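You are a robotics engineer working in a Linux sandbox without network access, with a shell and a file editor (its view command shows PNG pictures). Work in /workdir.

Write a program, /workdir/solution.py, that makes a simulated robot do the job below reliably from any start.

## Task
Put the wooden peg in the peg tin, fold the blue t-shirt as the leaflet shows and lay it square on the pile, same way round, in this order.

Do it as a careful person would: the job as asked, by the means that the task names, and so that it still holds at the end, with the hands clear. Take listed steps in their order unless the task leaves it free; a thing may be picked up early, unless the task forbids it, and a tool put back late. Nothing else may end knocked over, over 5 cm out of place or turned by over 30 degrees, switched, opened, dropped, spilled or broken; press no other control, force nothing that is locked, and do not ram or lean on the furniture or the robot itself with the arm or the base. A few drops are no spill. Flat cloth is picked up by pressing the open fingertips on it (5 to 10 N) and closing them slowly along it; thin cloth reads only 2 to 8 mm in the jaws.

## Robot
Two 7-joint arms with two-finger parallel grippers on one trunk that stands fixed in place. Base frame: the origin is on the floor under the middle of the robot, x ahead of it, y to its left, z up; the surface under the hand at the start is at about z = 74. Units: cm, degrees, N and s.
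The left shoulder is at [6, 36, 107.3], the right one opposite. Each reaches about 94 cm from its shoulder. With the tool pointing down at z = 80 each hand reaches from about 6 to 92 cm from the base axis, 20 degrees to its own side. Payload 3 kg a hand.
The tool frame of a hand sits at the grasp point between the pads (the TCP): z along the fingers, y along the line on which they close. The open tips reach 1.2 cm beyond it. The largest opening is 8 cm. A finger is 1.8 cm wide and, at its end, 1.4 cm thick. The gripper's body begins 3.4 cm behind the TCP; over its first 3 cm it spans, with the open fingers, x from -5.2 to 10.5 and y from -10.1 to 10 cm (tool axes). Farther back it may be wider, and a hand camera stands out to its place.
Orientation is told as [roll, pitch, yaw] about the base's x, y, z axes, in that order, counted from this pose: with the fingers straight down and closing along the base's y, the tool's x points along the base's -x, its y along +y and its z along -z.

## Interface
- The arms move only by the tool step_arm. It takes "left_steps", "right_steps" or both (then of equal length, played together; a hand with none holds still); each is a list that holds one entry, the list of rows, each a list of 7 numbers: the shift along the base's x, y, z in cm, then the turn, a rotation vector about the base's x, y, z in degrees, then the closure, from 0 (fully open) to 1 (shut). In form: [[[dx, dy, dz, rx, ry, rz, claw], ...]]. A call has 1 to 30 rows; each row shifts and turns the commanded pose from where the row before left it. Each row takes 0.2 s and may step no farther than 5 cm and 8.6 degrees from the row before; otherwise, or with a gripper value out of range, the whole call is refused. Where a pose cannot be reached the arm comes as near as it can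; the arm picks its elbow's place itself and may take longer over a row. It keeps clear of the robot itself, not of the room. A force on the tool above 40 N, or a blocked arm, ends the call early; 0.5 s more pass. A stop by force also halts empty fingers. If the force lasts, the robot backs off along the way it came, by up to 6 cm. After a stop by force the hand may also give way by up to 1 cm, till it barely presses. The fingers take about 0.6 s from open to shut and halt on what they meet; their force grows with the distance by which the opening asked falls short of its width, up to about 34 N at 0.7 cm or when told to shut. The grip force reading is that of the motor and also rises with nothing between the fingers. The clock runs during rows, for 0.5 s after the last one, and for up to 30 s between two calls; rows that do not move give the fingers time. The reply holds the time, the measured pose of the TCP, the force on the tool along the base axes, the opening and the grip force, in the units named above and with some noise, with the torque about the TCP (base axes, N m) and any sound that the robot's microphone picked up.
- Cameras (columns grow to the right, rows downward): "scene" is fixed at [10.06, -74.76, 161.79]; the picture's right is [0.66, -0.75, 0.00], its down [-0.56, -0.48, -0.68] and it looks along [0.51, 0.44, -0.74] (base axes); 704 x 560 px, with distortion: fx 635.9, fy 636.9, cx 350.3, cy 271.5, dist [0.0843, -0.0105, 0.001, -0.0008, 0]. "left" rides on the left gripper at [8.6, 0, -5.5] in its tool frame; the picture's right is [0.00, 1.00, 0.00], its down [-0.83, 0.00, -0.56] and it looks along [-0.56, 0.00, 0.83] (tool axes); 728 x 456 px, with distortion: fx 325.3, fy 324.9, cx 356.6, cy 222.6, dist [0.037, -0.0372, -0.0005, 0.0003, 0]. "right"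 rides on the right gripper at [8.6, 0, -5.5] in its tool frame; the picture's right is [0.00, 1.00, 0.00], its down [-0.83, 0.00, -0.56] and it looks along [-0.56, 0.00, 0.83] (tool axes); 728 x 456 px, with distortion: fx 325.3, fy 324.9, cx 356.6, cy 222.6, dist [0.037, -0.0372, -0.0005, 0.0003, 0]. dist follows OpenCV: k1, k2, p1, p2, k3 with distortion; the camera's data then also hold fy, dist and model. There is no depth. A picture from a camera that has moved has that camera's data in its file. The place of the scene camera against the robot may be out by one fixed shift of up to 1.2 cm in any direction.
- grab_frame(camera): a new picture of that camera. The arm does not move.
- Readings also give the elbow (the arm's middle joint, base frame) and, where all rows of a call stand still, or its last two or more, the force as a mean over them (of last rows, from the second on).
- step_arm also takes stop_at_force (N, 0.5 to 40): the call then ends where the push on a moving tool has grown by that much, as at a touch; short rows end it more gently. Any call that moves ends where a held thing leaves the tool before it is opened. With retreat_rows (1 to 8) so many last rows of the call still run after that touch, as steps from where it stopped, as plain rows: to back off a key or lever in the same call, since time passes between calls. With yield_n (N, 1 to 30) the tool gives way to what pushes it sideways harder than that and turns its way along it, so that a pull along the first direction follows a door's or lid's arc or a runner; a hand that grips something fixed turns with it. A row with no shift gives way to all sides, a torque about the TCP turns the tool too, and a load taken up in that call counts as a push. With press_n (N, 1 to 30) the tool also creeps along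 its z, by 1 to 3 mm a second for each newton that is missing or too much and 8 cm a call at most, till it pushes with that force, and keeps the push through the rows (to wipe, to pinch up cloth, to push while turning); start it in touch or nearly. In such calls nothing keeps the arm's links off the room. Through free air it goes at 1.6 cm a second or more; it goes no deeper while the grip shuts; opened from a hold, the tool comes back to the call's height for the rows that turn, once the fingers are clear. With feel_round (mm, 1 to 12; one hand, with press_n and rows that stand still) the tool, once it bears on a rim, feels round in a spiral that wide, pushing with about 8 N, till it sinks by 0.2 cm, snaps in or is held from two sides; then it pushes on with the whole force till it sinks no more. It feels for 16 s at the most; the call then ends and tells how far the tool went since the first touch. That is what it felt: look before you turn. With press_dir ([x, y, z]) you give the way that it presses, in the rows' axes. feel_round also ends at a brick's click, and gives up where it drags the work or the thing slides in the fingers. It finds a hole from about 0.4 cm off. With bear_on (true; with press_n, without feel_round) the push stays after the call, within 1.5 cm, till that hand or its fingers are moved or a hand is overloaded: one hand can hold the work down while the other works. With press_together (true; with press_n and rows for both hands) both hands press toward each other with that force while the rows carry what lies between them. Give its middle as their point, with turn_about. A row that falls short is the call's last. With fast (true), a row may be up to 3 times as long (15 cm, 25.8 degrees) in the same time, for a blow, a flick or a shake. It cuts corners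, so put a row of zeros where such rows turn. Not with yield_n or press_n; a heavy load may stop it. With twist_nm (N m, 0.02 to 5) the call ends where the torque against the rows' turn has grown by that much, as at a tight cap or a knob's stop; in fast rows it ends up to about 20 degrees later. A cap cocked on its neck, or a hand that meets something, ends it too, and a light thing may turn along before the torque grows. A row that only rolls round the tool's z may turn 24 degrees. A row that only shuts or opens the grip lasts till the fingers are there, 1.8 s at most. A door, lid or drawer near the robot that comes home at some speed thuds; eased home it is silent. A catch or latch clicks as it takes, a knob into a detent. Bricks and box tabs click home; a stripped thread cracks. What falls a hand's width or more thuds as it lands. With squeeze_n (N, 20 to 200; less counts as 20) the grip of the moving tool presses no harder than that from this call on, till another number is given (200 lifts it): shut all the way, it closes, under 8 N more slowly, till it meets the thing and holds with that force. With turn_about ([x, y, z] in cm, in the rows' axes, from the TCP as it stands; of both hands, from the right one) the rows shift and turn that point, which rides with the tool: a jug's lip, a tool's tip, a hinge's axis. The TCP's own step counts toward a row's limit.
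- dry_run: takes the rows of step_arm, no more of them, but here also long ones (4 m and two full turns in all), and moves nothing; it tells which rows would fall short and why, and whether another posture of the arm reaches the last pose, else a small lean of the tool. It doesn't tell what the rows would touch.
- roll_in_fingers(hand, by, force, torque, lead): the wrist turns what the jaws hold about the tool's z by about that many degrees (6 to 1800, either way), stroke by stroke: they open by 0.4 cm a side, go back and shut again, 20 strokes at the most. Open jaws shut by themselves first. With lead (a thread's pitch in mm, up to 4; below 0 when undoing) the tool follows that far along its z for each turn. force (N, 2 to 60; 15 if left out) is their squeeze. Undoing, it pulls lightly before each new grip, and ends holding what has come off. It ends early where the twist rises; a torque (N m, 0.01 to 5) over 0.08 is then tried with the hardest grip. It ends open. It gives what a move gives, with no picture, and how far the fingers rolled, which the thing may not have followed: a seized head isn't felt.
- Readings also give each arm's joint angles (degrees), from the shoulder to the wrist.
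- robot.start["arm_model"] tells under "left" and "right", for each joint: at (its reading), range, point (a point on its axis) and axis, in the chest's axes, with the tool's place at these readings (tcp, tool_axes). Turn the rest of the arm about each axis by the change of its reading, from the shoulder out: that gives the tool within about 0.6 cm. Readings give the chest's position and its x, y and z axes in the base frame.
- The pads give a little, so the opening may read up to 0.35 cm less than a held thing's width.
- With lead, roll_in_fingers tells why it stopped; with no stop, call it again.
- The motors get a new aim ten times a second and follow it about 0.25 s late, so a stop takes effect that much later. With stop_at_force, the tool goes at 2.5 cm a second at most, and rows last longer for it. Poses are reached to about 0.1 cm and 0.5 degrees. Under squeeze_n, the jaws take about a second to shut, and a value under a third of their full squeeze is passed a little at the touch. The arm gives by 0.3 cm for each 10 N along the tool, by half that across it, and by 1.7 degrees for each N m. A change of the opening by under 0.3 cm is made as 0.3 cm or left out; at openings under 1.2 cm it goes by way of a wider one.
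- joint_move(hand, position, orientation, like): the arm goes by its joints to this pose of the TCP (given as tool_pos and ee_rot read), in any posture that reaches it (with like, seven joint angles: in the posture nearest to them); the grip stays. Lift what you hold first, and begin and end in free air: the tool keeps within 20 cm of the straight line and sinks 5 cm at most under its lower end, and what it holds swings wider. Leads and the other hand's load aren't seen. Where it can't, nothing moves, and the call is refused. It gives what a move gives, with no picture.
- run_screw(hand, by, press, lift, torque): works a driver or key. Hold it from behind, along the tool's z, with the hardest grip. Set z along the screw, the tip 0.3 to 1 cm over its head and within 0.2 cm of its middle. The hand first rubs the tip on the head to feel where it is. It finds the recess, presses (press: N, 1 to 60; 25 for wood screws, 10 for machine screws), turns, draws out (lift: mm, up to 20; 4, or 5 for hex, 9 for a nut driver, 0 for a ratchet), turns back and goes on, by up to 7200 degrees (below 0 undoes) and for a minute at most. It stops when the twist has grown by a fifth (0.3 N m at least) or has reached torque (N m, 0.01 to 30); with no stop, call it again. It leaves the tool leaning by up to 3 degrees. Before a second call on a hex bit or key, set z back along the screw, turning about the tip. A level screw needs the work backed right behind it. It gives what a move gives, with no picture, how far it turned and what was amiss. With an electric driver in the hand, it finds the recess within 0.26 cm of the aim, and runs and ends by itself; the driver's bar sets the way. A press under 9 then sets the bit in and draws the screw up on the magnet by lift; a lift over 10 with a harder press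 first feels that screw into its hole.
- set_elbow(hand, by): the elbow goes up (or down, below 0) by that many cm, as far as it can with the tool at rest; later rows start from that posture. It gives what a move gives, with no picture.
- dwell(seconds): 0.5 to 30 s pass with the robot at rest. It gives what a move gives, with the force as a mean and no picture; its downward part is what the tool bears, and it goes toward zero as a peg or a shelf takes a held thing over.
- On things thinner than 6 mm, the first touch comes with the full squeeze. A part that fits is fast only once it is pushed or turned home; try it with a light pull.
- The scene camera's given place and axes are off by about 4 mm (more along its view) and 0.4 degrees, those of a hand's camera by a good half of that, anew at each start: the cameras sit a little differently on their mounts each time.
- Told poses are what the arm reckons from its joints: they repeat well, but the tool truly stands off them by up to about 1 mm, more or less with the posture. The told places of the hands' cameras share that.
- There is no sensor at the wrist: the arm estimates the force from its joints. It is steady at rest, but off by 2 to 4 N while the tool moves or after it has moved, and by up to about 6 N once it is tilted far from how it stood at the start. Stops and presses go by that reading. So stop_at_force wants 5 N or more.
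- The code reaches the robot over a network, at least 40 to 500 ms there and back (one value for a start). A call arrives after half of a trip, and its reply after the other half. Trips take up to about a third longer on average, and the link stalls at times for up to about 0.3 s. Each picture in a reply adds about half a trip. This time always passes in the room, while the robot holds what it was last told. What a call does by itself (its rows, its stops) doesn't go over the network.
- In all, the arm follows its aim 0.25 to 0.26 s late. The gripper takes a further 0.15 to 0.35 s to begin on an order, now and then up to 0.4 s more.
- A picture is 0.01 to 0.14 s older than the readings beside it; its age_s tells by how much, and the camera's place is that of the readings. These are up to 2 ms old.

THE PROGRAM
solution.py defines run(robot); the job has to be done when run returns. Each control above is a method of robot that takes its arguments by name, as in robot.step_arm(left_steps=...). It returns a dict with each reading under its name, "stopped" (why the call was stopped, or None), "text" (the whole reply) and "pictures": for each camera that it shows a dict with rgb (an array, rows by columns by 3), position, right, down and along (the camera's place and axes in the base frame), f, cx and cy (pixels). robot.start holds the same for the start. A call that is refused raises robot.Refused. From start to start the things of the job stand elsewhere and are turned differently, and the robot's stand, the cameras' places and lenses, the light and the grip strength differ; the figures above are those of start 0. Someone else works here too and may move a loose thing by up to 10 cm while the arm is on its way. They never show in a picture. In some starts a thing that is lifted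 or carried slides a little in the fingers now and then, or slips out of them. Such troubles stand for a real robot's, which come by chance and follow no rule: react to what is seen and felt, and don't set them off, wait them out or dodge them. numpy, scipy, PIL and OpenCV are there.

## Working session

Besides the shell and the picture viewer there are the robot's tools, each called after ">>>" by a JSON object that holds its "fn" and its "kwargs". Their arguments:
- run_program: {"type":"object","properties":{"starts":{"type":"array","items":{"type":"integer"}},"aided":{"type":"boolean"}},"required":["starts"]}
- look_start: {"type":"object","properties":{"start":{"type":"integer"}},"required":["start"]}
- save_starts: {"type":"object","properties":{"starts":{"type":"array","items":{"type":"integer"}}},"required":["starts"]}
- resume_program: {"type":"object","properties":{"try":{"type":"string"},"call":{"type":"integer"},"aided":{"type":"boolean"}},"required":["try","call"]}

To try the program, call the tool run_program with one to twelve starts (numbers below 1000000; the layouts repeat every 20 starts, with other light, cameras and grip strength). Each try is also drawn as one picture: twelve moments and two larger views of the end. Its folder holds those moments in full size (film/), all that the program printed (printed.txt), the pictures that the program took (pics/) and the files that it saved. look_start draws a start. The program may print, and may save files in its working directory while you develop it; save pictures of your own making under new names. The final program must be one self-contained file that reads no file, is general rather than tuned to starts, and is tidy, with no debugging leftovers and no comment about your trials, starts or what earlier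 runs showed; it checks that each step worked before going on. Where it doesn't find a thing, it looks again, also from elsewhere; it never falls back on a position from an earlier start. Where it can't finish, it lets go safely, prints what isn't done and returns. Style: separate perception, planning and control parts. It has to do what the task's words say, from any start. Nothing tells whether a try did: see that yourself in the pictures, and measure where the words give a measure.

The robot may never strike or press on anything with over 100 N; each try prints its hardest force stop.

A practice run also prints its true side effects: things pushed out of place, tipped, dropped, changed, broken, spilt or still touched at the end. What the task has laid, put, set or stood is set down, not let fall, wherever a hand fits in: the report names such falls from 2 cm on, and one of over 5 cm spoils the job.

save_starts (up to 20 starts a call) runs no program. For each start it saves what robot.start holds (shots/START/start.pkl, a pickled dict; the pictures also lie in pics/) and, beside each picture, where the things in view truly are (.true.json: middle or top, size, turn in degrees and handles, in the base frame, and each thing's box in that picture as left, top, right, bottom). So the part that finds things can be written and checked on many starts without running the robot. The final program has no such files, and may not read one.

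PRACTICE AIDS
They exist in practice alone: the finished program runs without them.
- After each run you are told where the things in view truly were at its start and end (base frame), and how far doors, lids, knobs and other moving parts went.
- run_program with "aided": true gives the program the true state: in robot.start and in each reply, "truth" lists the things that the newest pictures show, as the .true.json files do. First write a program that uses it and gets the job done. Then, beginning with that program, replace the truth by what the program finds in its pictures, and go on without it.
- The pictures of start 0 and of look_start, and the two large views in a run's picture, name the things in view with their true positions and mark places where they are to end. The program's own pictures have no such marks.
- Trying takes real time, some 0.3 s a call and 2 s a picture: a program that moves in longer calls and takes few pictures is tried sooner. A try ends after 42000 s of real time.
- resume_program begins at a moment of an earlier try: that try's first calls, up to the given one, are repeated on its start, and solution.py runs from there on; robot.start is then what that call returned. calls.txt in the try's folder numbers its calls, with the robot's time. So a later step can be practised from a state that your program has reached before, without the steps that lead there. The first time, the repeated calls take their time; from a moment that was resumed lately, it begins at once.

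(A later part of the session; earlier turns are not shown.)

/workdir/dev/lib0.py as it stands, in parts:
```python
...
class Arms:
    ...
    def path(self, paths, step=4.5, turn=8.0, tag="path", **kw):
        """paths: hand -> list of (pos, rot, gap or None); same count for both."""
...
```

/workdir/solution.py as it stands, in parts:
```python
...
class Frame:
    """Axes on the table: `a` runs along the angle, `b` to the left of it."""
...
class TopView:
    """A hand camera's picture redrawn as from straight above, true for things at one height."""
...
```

```bash
cd /workdir; cat > tmp/t026.txt <<'EOF'
{2010:(56.0,-65.6,-115,66.0,-71.2,41.6,15.2),2131:(51.7,-64.3,-97,63.0,-64.4,58.0,12.9),2252:(50.6,-58.6,-83,61.6,-56.1,48.5,11.6),2373:(59.0,-66.9,-64,69.6,-61.8,66.2,23.0),2494:(54.2,-57.2,-78,65.6,-55.4,41.1,20.1),2615:(50.2,-62.5,-100,60.8,-66.2,42.7,26.7),2738:(41.9,-52.5,-103,52.5,-55.1,52.3,19.9),2859:(44.9,-66.6,-77,55.7,-64.6,34.0,17.3)}
EOF
cat dev/final_check.py; python3 dev/final_check.py 026 tmp/t026.txt; cat src/*.py | diff - solution.py && echo same; wc -l solution.py
```

```text
import sys,glob,json,re,cv2,numpy as np
sys.path.insert(0,'/workdir'); sys.dont_write_bytecode=True
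from solution import *
def load(f):
    p=json.load(open(f[:-4]+'.json')); p['rgb']=np.ascontiguousarray(cv2.imread(f)[:,:,::-1]); p['gap']=8.0; return p
T=eval(open(sys.argv[2]).read())   # start: (top slab x, y, turn, neck x, y, tin x, y)
tiles=[];tins=[]
for k,(x,y,t,nx,ny,tx,ty) in T.items():
    d='runs/%s_start%d'%(sys.argv[1],k); fr=Frame(np.array([x,y]),t+90.0)
    rights=sorted(glob.glob(d+'/pics/*_right.png')); p=load(rights[-1])
    g=find_pile(p,fr.origin,30.0,6.3); a,b=fr.local(g.outline).T
    ga,gb=g.points.T; mid=(ga>2)&(ga<g.length-3)
    out=max(g.extent(s)-np.median(s*gb[mid&(s*gb>5)]) for s in (1,-1))
    print('%5d size %.1f x %.1f (mid width %.1f) turn %+.0f | edges vs pile: fold %+.1f collar %+.1f left %+.1f right %+.1f | most out of own side %.1f | neck aside %+.1f'%(
        k,g.extent(1)+g.extent(-1),np.ptp(ga),g.width(FOLDED_SIDES),wrap(g.frame.angle-fr.angle),-a.min()-11.45,a.max()-11.45,b.max()-9.45,-b.min()-9.45,out,g.frame.local(np.array([nx,ny]))[1]))
    v=TopView(p,fr,(15,13),5.4,0.1); im=v.rgb.copy()
    c=((np.array([[-11.45,-9.45],[11.45,9.45]])-v.corner)/v.pixel).astype(int); cv2.rectangle(im,tuple(c[0].tolist()),tuple(c[1].tolist()),(255,255,0),1)
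    im=np.ascontiguousarray(im.transpose(1,0,2)[::-1,::-1,::-1]); cv2.putText(im,str(k),(4,16),0,0.55,(0,0,0),2)
    last=[f for f in sorted(glob.glob(d+'/pics/*.png')) if 'scene' not in f and np.linalg.norm(np.array(json.load(open(f[:-4]+'.json'))['position'])-[tx,ty,100])<8][-1]
    w=TopView(load(last),Frame(np.array([tx,ty]),0.0),(9,5.5),5.0,0.07).rgb[:,:,::-1]
    w=cv2.resize((255*(w/255)**0.6).astype(np.uint8),(im.shape[1],159))
    tiles.append(np.vstack([im,w]))
while len(tiles)%6: tiles.append(tiles[0]*0)
cv2.imwrite('tmp/m.png',np.vstack([np.hstack(tiles[i:i+6]) for i in range(0,len(tiles),6)]))
 2010 size 18.6 x 22.8 (mid width 17.7) turn -1 | edges vs pile: fold -1.1 collar +0.9 left -0.8 right +0.5 | most out of own side 0.4 | neck aside -0.2
 2131 size 18.3 x 22.5 (mid width 17.3) turn +3 | edges vs pile: fold -0.6 collar +0.6 left +0.4 right -0.5 | most out of own side 0.6 | neck aside +0.4
 2252 size 17.9 x 22.7 (mid width 17.5) turn +1 | edges vs pile: fold -0.6 collar +0.5 left +0.1 right -0.9 | most out of own side 0.2 | neck aside +0.4
 2373 size 19.5 x 22.9 (mid width 18.2) turn +3 | edges vs pile: fold -0.7 collar +0.7 left +0.7 right -0.1 | most out of own side 0.9 | neck aside -0.6
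 2494 size 19.6 x 22.5 (mid width 18.1) turn +3 | edges vs pile: fold -0.5 collar +0.0 left +0.2 right +0.5 | most out of own side 1.1 | neck aside -0.5
 2615 size 20.3 x 22.4 (mid width 18.3) turn +3 | edges vs pile: fold -0.3 collar +0.1 left +0.5 right +0.7 | most out of own side 1.4 | neck aside -1.7
 2738 size 19.1 x 22.4 (mid width 18.0) turn +4 | edges vs pile: fold -0.3 collar -0.3 left +0.6 right -0.4 | most out of own side 0.6 | neck aside -1.0
 2859 size 19.0 x 22.2 (mid width 17.8) turn +2 | edges vs pile: fold -0.4 collar +0.0 left +0.1 right -0.2 | most out of own side 0.6 | neck aside -0.8
same
1477 solution.py
```

View /workdir/tmp/m.png

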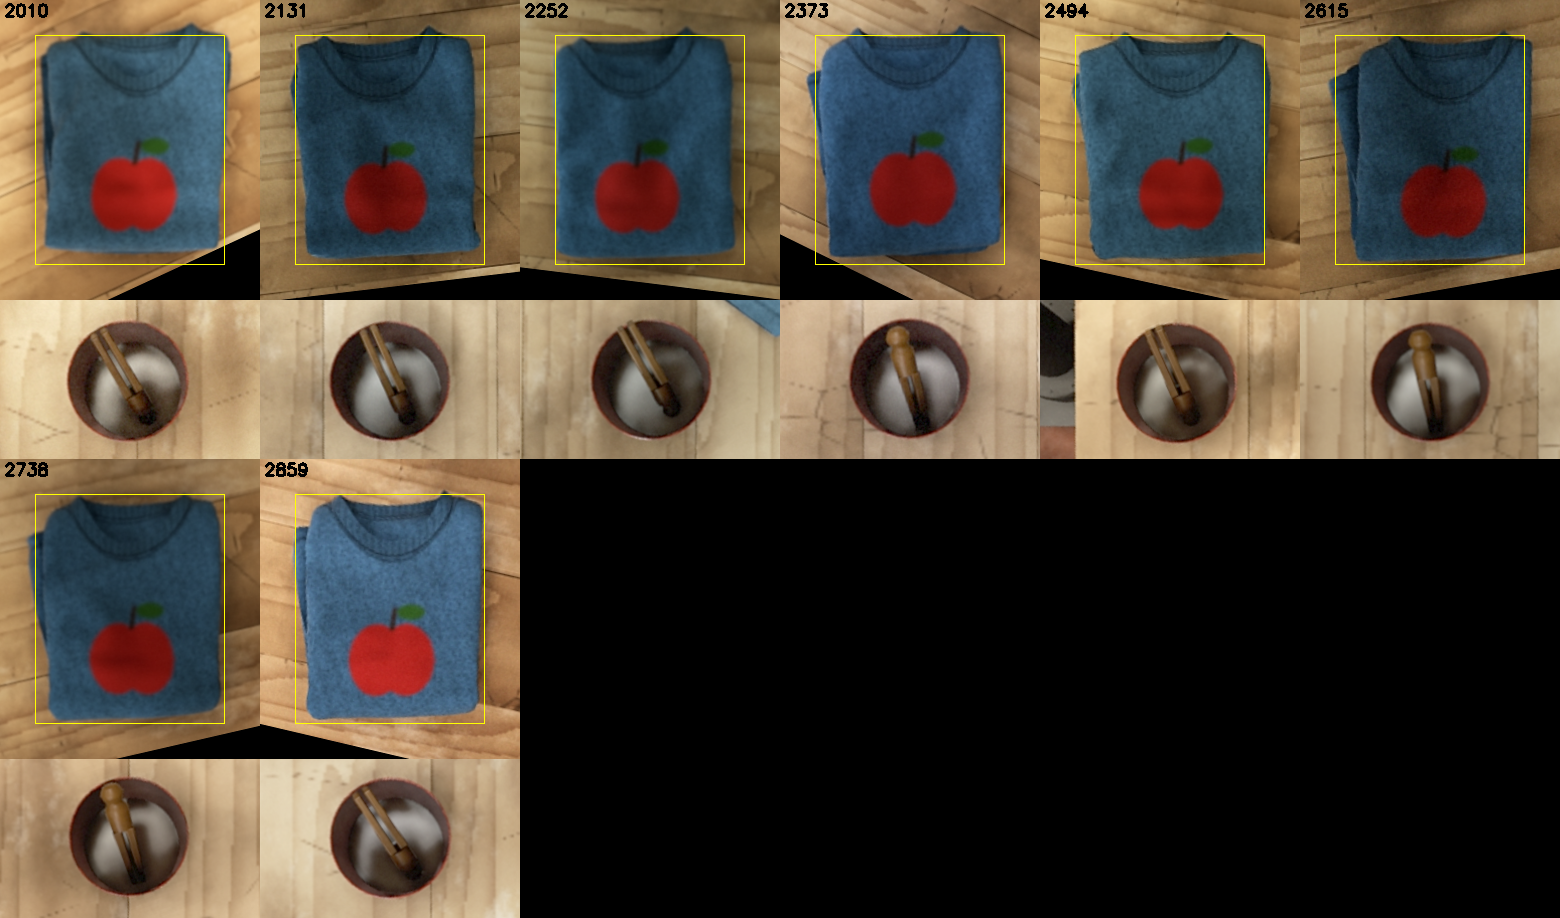

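```bash
cd /workdir; ls tmp/t0*.txt src dev; cat > dev/zoom_check.py <<'EOF'
import sys,glob,json,cv2,numpy as np
sys.path.insert(0,'/workdir'); sys.dont_write_bytecode=True
from solution import *
def load(f):
    p=json.load(open(f[:-4]+'.json')); p['rgb']=np.ascontiguousarray(cv2.imread(f)[:,:,::-1]); p['gap']=8.0; return p
T=eval(open(sys.argv[2]).read()); ks=[int(a) for a in sys.argv[3:]] or list(T)
tiles=[]
for k in ks:
    x,y,t=T[k][:3]
    d='runs/%s_start%d'%(sys.argv[1],k); fr=Frame(np.array([x,y]),t+90.0)
    p=load(sorted(glob.glob(d+'/pics/*_right.png'))[-1])
    v=TopView(p,fr,(14,13),5.4,0.05); im=(255*(v.rgb/255)**0.6).astype(np.uint8)
    im=np.ascontiguousarray(im.transpose(1,0,2)[::-1,::-1,::-1])
    for i in range(27):
        for r in (130,): cv2.line(im,(20*i,r-5),(20*i,r+5),(0,255,255),1)
    cv2.putText(im,str(k),(4,16),0,0.6,(0,0,0),2); tiles.append(im)
while len(tiles)%3: tiles.append(tiles[0]*0)
cv2.imwrite('tmp/z.png',np.vstack([np.hstack(tiles[i:i+3]) for i in range(0,len(tiles),3)]))
EOF
python3 dev/zoom_check.py 026 tmp/t026.txt 2615 2738 2373 2859 2494 2010
```

```text
tmp/t025.txt
tmp/t026.txt

dev:
corners.py
debug.py
e1.py
e2.py
e3.py
e4.py
ed.py
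final_check.py
flip1.py
flip2.py
flip3.py
grid.py
last.sh
lib0.py
mk.sh
mont.py
peg1.py
post.py
side.py
skew.py
t_in.py
t_leaf.py
t_peg.py
t_peg2.py
t_plan.py
t_see.py
t_tin.py
t_tin2.py
variants.py
vis.py

src:
a_geom.py
b_see.py
c_plan.py
d_ctl.py
e_job.py
```

View /workdir/tmp/z.png

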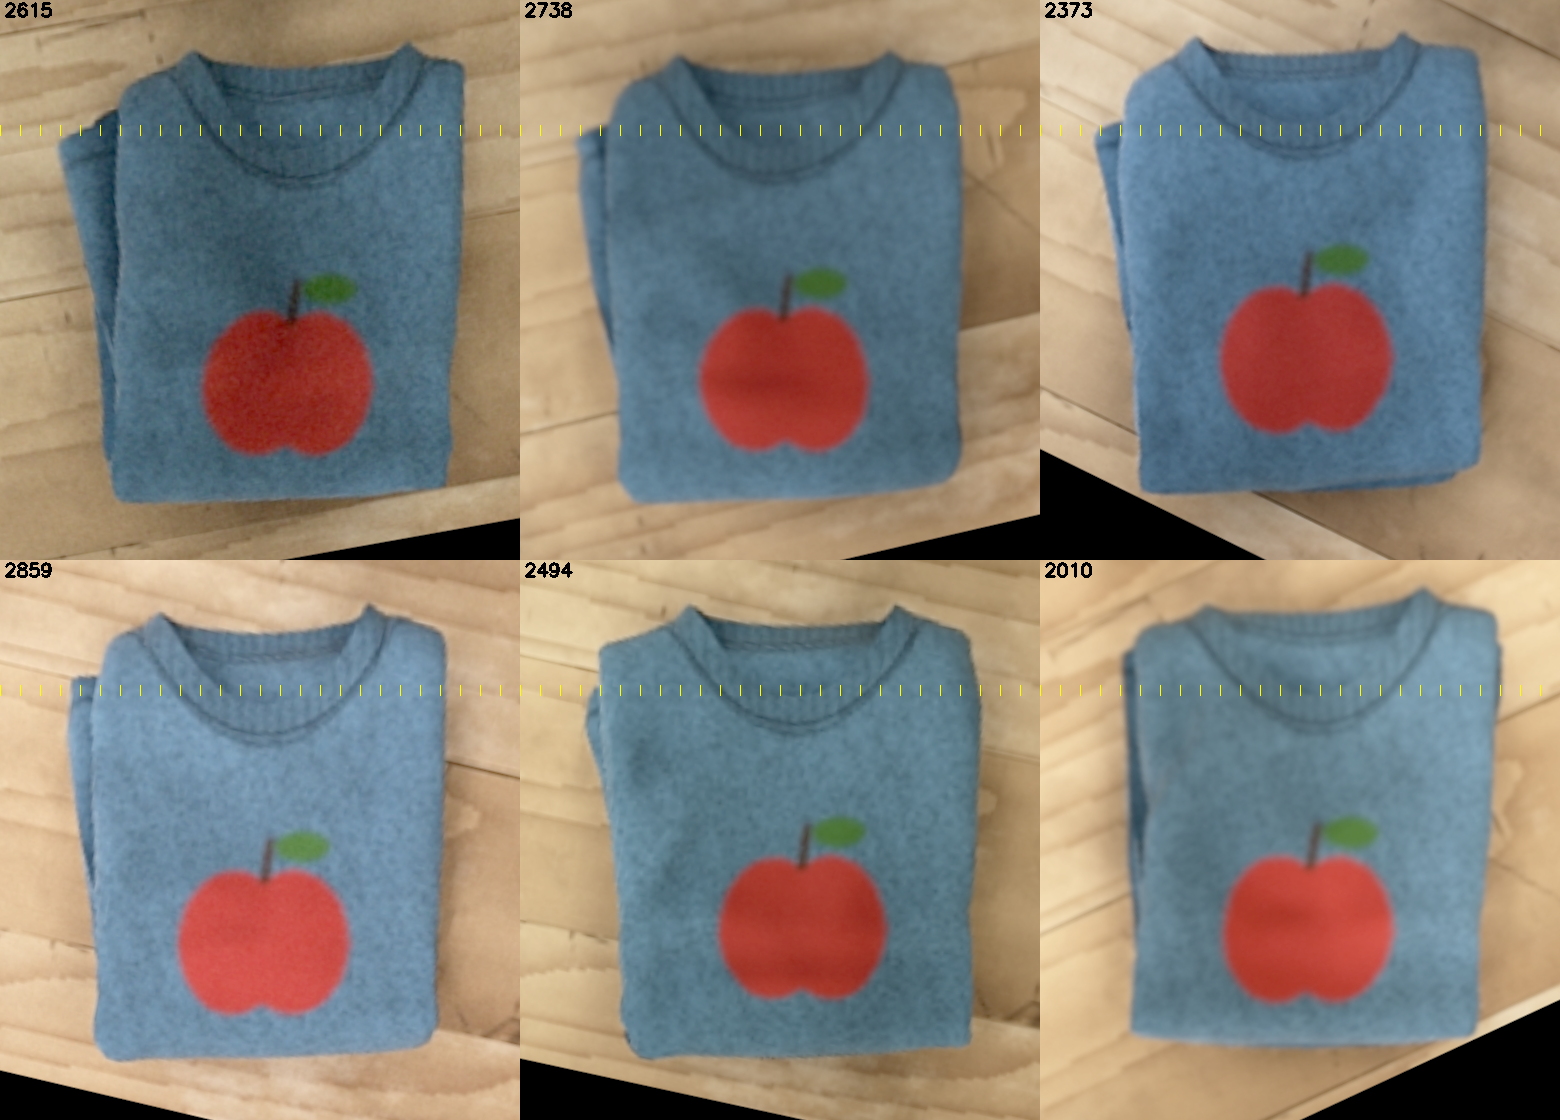

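```bash
cd /workdir; cp solution.py tmp/solution_v1.py; cp -r src tmp/src_v1; cat src/e_job.py
```

```text
# ----------------------------------------------------------------- the job

# Other places to look from when a thing isn't seen: shifts along x and y, and up.
OTHER_VIEWS = ((0.0, 0.0, 0.0), (7.0, 0.0, 8.0), (-6.0, -9.0, 4.0), (4.0, 9.0, 4.0))
WORK_AREA = {LEFT: np.array([49.0, 14.0]), RIGHT: np.array([50.0, -32.0])}
ASLANT = 60.0  # the yaw at which the right hand looks at things close to its shoulder


class Job:
    """The steps of the job, and what is known of the things between them."""

    def __init__(self, arms):
        self.arms = arms
        self.tin = self.room = self.shirt = self.pile = self.home = None

    # Looking

    def look(self, hand, centre, height, find, yaw=0.0):
        """Looks down on a place, and again from elsewhere, till `find` makes out its thing."""
        for *shift, rise in OTHER_VIEWS:
            pose = viewing_pose(hand, centre + shift, height + rise, yaw)
            if self.arms.holds(hand):
                self.arms.carry({hand: [pose]})
            else:
                parking = {LEFT: [PARK]} if hand == RIGHT else {}
                self.arms.follow({**parking, hand: [pose.opened(MAX_GAP)]})
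            try:
                return find(self.arms.picture(hand))
            except NotSeen as error:
                failure = error
        raise failure

    def look_squarely(self, centre, height, find, yaw=0.0, beyond=0.0):
        """Measures a garment from above its middle, following it if it lies elsewhere."""
        for _ in range(ATTEMPTS):
            garment = self.look(RIGHT, centre + beyond * heading(yaw), height,
                                lambda picture: find(picture, centre), yaw)
            if distance(garment.middle.origin, centre) < 4.0:
                break
            centre = garment.middle.origin
        return garment

    def look_at_long_shirt(self, frame, side, half_width):
        """Measures the shirt while a side is spread, with its axis taken from one side's edge."""
        def find(picture, near):
            outline = cloth_patches(picture, near, 41.0, 0.5)[0]
            return garment_along(outline, frame.angle).squared_to_side(side, half_width)

        self.shirt = self.look_squarely(frame.point(self.shirt.length / 2, 0.0), 48.0, find)

    def look_at_strip(self, frame):
        self.shirt = self.look_squarely(
            frame.point(self.shirt.length / 2, 0.0), 48.0,
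            lambda picture, near: find_folded(picture, near, frame.angle, 41.0, 0.7))

    def look_at_packet(self, middle, yaw=0.0):
        self.shirt = self.look_squarely(
            middle.origin, 38.0,
            lambda picture, near: find_folded(picture, near, middle.angle, 32.0, 1.3), yaw)
        if not has_folded_size(self.shirt, 4.0):
            raise JobError("the folded shirt doesn't have the leaflet's size")

    def look_at_pile(self, centre, height, yaw=0.0):
        self.pile = self.look_squarely(
            centre, 42.0, lambda picture, near: find_pile(picture, near, 30.0, height), yaw, 5.0)

    def survey(self):
        """Finds the spread shirt, the pile and the leaflet behind them."""
        centre = WORK_AREA[RIGHT]

        def find(picture):
            pile = find_pile(picture, centre, 55.0, PILE_HEIGHT)
            return (find_spread_shirt(picture, centre, 55.0), pile,
                    find_leaflet(picture, pile.middle.origin + [30.0, 15.0], (20.0, 45.0)))

        shirt, self.pile, leaflet = self.look(RIGHT, centre, 58.0, find)
        self.shirt = self.look_squarely(shirt, 50.0, lambda picture, near: spread_garment(
            cloth_patches(picture, near, 42.0, 0.3)[0]))
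        self.room = Room(self.tin, leaflet, self.shirt.outline[:, 0].min())

    # The peg

    def put_peg_in_tin(self):
        centre = WORK_AREA[LEFT]
        for _ in range(2 * ATTEMPTS):
            self.arms.follow({hand: [viewing_pose(hand, WORK_AREA[hand], 50.0)] for hand in HANDS})
            self.tin = self.look(LEFT, centre, 50.0, lambda picture: find_tin(picture, centre, 38.0))
            peg = self.look(LEFT, centre, 50.0,
                            lambda picture: find_peg(picture, centre, 36.0, self.tin))
            grip = plan_peg_grip(peg, self.tin)
            astride = self.grip_peg(grip, peg)
            if astride and self.take_peg_to_tin(grip, astride):
                return
        raise JobError("the peg didn't get into the tin")

    def grip_peg(self, grip, seen):
        """Returns the pose in which it is gripped, or None if it has moved away or was missed."""
        arms, hand = self.arms, grip.hand
        peg = self.look(hand, seen.origin, 26.0,
                        lambda picture: find_peg(picture, seen.origin, 18.0, self.tin))
        astride = grip.pick(peg, self.tin)
        arms.follow({hand: [astride.at_height(8.0)]})
        try:
            now = find_peg(arms.picture(hand), peg.origin, 8.0, self.tin)
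        except NotSeen:
            return None
        if distance(now.origin, peg.origin) > 1.3 or abs(wrap(now.angle - peg.angle, 180.0)) > 12:
            return None
        arms.feel_along({hand: [astride]}, force=8.0)
        arms.set_gap((hand,), 0.0)
        if abs(arms.gap(hand) - 2 * PEG_RADIUS) < 0.7:
            return astride
        self.release_peg(hand)
        return None

    def take_peg_to_tin(self, grip, astride):
        """Returns whether it is in the tin afterwards; if it shifts in the fingers it is laid back."""
        arms, hand = self.arms, grip.hand
        width = arms.gap(hand)
        if not arms.carry({hand: [astride.at_height(11.0).opened(0.0)]}, step=2.0):
            return False
        if not self.stand_peg_in_tin(grip, width) and arms.holds(hand):
            path = laying_back_path(astride)
            arms.carry({hand: [arms.pose(hand).at_height(13.0), path[0].at_height(13.0)]})
            arms.feel_along({hand: path}, force=12.0)
        self.release_peg(hand)
        self.look_at_tin(grip, 0.0)
        return tin_holds_peg(arms.picture(hand), self.tin)

    def stand_peg_in_tin(self, grip, width):
        """Returns whether the peg got down to the tin's floor, held as it was gripped."""
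        arms, hand = self.arms, grip.hand
        for _ in range(ATTEMPTS):
            arms.carry({hand: [grip.hover(self.tin)]})
            if abs(arms.gap(hand) - width) > 0.1:
                return False
            try:
                self.tin = find_tin(arms.picture(hand), self.tin, 2.5)
            except NotSeen:
                self.look_at_tin(grip, 7.0)
                continue
            entry, standing = grip.put(self.tin, 3.0), grip.put(self.tin, 0.0)
            arms.feel_along({hand: [entry.shifted(up=2.5), entry, standing]}, force=7.0)
            return arms.pose(hand).height < standing.height + 1.3
        return False

    def look_at_tin(self, grip, aside):
        """Looks from a little to one side, if a held peg would hide it."""
        along = Frame(self.tin, grip.yaw_at(self.tin))
        self.tin = self.look(grip.hand, along.point(0.0, aside * SIDE_OF[grip.hand]), 26.0,
                             lambda picture: find_tin(picture, self.tin, 13.0), along.angle)

    def release_peg(self, hand):
        self.arms.set_gap((hand,), 2 * PEG_RADIUS + 1.0)
        self.arms.follow({hand: [self.arms.pose(hand).shifted(up=up) for up in (1.5, 9.0)]})

    # Handling cloth

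    def reach_in(self, poses):
        """The left hand goes in low first, so that the right arm can pass over it."""
        if LEFT in poses:
            self.arms.take_posture(LEFT, ENTRY, ENTRY_JOINTS)
        for hand, pose in poses.items():
            self.arms.follow({hand: [pose.at_height(11.0), pose]})

    def pair_up(self, pinches, frame):
        """Brings the hands back to back from the two sides."""
        self.arms.take_posture(LEFT, ENTRY, ENTRY_JOINTS)
        self.arms.follow({hand: [pinch.pose(9.0).opened(MAX_GAP).shifted(
            frame.vector(0.0, 6.0 * SIDE_OF[hand]) - 5.0 * heading(pinch.outward))]
            for hand, pinch in pinches.items()})

    def part_hands(self):
        self.arms.follow({LEFT: [self.arms.pose(LEFT).shifted((0.0, 14.0), 6.0)]})

    def aim(self, pinches, abreast):
        """Corrects pinches by a close look, both alike for hands that are to stay abreast.

        Returns None if the cloth's edge isn't there.
        """
        arms = self.arms
        arms.follow({hand: [pinch.pose(2.5).opened(MAX_GAP)] for hand, pinch in pinches.items()})
        offsets = [cloth_edge_offset(arms.picture(hand), pinch.edge, pinch.outward, pinch.thickness / 2)
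                   for hand, pinch in pinches.items()]
        if None in offsets:
            return None
        return {hand: pinch.moved_out(np.mean(offsets) if abreast else offset)
                for (hand, pinch), offset in zip(pinches.items(), offsets)}

    def take(self, pinches, attempt, abreast):
        """Pinches the cloth, deeper with each attempt; returns the pinches as they were made.

        Returns None, with the hands empty and lifted, unless all of them got hold.
        """
        arms = self.arms
        aimed = self.aim({hand: replace(pinch, bite=pinch.bite + 0.4 * attempt)
                          for hand, pinch in pinches.items()}, abreast)
        if not aimed:
            arms.follow({hand: [pinch.pose(9.0)] for hand, pinch in pinches.items()})
            return None
        arms.follow({hand: pinch.descent() for hand, pinch in aimed.items()})
        arms.pinch(aimed)
        if all(pinch.has_hold(arms.gap(hand)) for hand, pinch in aimed.items()):
            return aimed
        arms.follow({hand: [arms.pose(hand).shifted(up=1.0)] for hand in aimed})
        arms.let_go(aimed, flattening_stroke(aimed))
        return None

    def carry_or_lay_back(self, paths, pinches, step):
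        """After a slip, takes what is still held back to where it lay, and returns False."""
        arms = self.arms
        if arms.carry(paths, step):
            return True
        arms.follow({hand: path[arms.progress(paths)::-1] for hand, path in paths.items()}, 3.0)
        arms.let_go(HANDS, flattening_stroke(pinches))
        return False

    def slide_shirt(self, place, side):
        """Slides the shirt under both hands; returns False if it is near enough as it lies."""
        arms, frame = self.arms, self.shirt.frame
        poses = sliding_poses(self.shirt, side)
        if all(distance(pose.carried(frame, place).tip, pose.tip) < 1.2 for pose in poses.values()):
            return False
        self.reach_in({hand: pose.at_height(4.0) for hand, pose in poses.items()})
        arms.follow({hand: [pose] for hand, pose in poses.items()})
        arms.press(HANDS, force=7.0)
        arms.press_along({hand: [pose.carried(frame, frame.toward(place, part)) for part in parts(3)]
                          for hand, pose in poses.items()}, force=5.0, step=1.4, turn=3.0)
        arms.follow({hand: [arms.pose(hand).shifted(up=up) for up in (2.0, 9.0)] for hand in HANDS})
        return True

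    # Folding

    def fold_sides(self):
        self.survey()
        half_width = self.shirt.width(BELOW_SLEEVES) / 2
        side = first_side(self.room, self.shirt)
        self.fold_side(side, half_width)
        for _ in range(ATTEMPTS):
            place = place_for_side_fold(self.room, self.shirt, -side)
            if not self.slide_shirt(place, side):
                break
            self.look_at_long_shirt(place, -side, half_width)
        self.fold_side(-side, self.shirt.width(BELOW_SLEEVES) - half_width)
        self.shirt = self.shirt.squared(FOLDED_SIDES)
        if self.shirt.extent(1) + self.shirt.extent(-1) > FOLDED_WIDTH + 4.5:
            raise JobError("the shirt is still too wide with both sides folded in")

    def fold_side(self, side, other_half):
        """Folds one side in; the other side's edge lies `other_half` from the axis."""
        arms = self.arms
        for attempt in range(ATTEMPTS):
            frame, pinches = self.shirt.frame, side_pinches(self.shirt, side)
            self.reach_in({hand: pinch.pose(2.5).opened(MAX_GAP) for hand, pinch in pinches.items()})
            pinches = self.take(pinches, attempt, abreast=False)
            if pinches:
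                paths = side_fold_paths(frame, pinches, side)
                if not arms.carry(paths, 3.0):
                    arms.follow({hand: paths[hand][arms.progress(paths):] for hand in paths}, 3.0)
                arms.let_go(paths, frame.vector(0.0, -SIDE_STROKE * side))
            self.look_at_long_shirt(frame, -side, other_half)
            if not side_pinches(self.shirt, side):
                return
        raise JobError("a side of the shirt doesn't stay folded in")

    def bring_strip_within_reach(self):
        """Returns how far it still has to be drawn in once its hem is held."""
        for _ in range(ATTEMPTS):
            place, draw = place_for_hem_fold(self.room, self.shirt)
            if not self.slide_shirt(place, 0):
                break
            self.look_at_strip(place)
        return draw

    def fold_hem(self):
        for attempt in range(ATTEMPTS):
            draw = self.bring_strip_within_reach()
            strip = self.shirt
            self.pair_up(hem_pinches(strip), strip.frame)
            pinches = self.take(hem_pinches(strip), attempt, abreast=True)
            if pinches and self.carry_or_lay_back(hem_fold_paths(strip, pinches, draw), pinches, 3.5):
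                break
            self.part_hands()
            self.look_at_strip(strip.frame)
        else:
            raise JobError("the fingers don't keep hold of the hem")
        self.arms.let_go(HANDS, strip.frame.vector(HEM_STROKE, 0.0))
        self.part_hands()
        self.look_at_packet(strip.frame.moved(0.75 * strip.length - draw, 0.0))

    # Onto the pile

    def bring_pile_and_packet_together(self):
        meeting = plan_meeting(self.room, self.pile.middle)
        self.turn_packet(turning_place(self.room, meeting.packet.origin), meeting.packet)
        self.look_at_pile(self.pile.middle.origin, PILE_HEIGHT)
        self.home = self.pile.middle
        self.slide_pile(meeting.pile, -1, PILE_HEIGHT, ASLANT)
        self.look_at_packet(meeting.packet.moved(0.0, 0.0, 180.0), ASLANT)
        if not self.shirt.middle.moved(0.0, 0.0, 180.0).is_near(meeting.packet, 11.0, 25.0):
            raise JobError("the folded shirt didn't turn with the fingers")

    def turn_packet(self, pivot, goal):
        """Turns the packet round under the fingertips, so that its fold lies away from the robot."""
        arms, middle = self.arms, self.shirt.middle
        yaw = middle.angle - 85.0
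        turn = 1.04 * (goal.angle + 180.0 - middle.angle)  # the cloth lags behind the fingers
        pose = Pose(above(middle.origin, 1.6), attitude(yaw), MAX_GAP)
        arms.follow({RIGHT: [pose.at_height(12.0), pose.at_height(4.5), pose]})
        arms.press((RIGHT,), force=4.0, rows=6)
        path = [Pose(above(pivot, 0.0), attitude(yaw + turn * part)) for part in np.linspace(0, 1, 4)]
        path.append(replace(path[-1], tip=above(goal.origin, 0.0)))
        arms.press_along({RIGHT: path}, force=4.0, step=2.0, turn=8.0)
        arms.follow({RIGHT: [arms.pose(RIGHT).shifted(up=up) for up in (1.5, 4.0, 12.0)]})

    def slide_pile(self, goal, side, height, yaw):
        """Pushes the pile from one side, by its lowest shirt, so that it slides as a whole."""
        arms = self.arms
        for _ in range(ATTEMPTS):
            ready = pushing_pose(self.pile.middle, side, 2.5)
            push = [pushing_pose(place, side) for place in pushing_way(self.pile.middle, goal, side)]
            arms.follow({RIGHT: [ready.at_height(14.0), ready.at_height(9.0)]})
            arms.feel_along({RIGHT: [ready] + push}, force=15.0, step=4.0)
            away = goal.vector(0.0, 3.0 * side)
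            arms.follow({RIGHT: [arms.pose(RIGHT).shifted(away, up) for up in (0.5, 13.0)]})
            self.look_at_pile(goal.origin, height, yaw)
            if self.pile.middle.is_near(goal, 3.0, 15.0):
                return
            astray, short = goal.local(self.pile.middle.origin)
            if side * short < abs(astray):
                break
        raise JobError("the pile doesn't slide where it is pushed")

    def lay_packet_on_pile(self):
        """Lifts the packet by its fold and lays it, collar first and face up, on the pile."""
        arms, pile = self.arms, self.pile.middle
        for attempt in range(ATTEMPTS):
            fold = Frame(self.shirt.frame.origin, wrap(self.shirt.frame.angle + 180.0))
            self.pair_up(packet_pinches(fold), fold)
            pinches = self.take(packet_pinches(fold), attempt, abreast=True)
            if pinches and self.carry_or_lay_back(lifting_paths(fold), pinches, 4.8):
                break
            self.part_hands()
            self.look_at_packet(self.shirt.middle, ASLANT)
        else:
            raise JobError("the fingers don't keep hold of the folded shirt")
        if not arms.carry(laying_paths(fold, pile)):
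            raise JobError("the folded shirt slipped out of the fingers")
        arms.let_go(HANDS, pile.vector(-4.0, 0.0), gap=3.5, rise=0.7, swing=RELEASE_SWING)
        self.part_hands()
        self.look_at_pile(pile.origin, PILE_HEIGHT + FOLDED_HEIGHT, ASLANT)

    def return_pile(self):
        self.slide_pile(self.home, 1, PILE_HEIGHT + FOLDED_HEIGHT, 0.0)

    def check_pile(self):
        if not has_folded_size(self.pile, 2.5):
            raise JobError("the shirt stands out over the pile's edges")


def run(robot):
    job = Job(Arms(robot))
    steps = [(job.put_peg_in_tin, "peg in the tin"),
             (job.fold_sides, "sides folded in"),
             (job.fold_hem, "hem folded up"),
             (job.bring_pile_and_packet_together, "pile brought beside the shirt"),
             (job.lay_packet_on_pile, "shirt on the pile"),
             (job.return_pile, "pile back in its place"),
             (job.check_pile, "shirt square on the pile")]
    for index, (step, _) in enumerate(steps):
        try:
            step()
        except (JobError, robot.Refused) as error:
            print(f"Stopped: {error}. Not done: {', '.join(name for _, name in steps[index:])}.")
            job.arms.stand_down()
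            return
    print("Done: the peg is in its tin and the folded t-shirt lies on the pile.")
```

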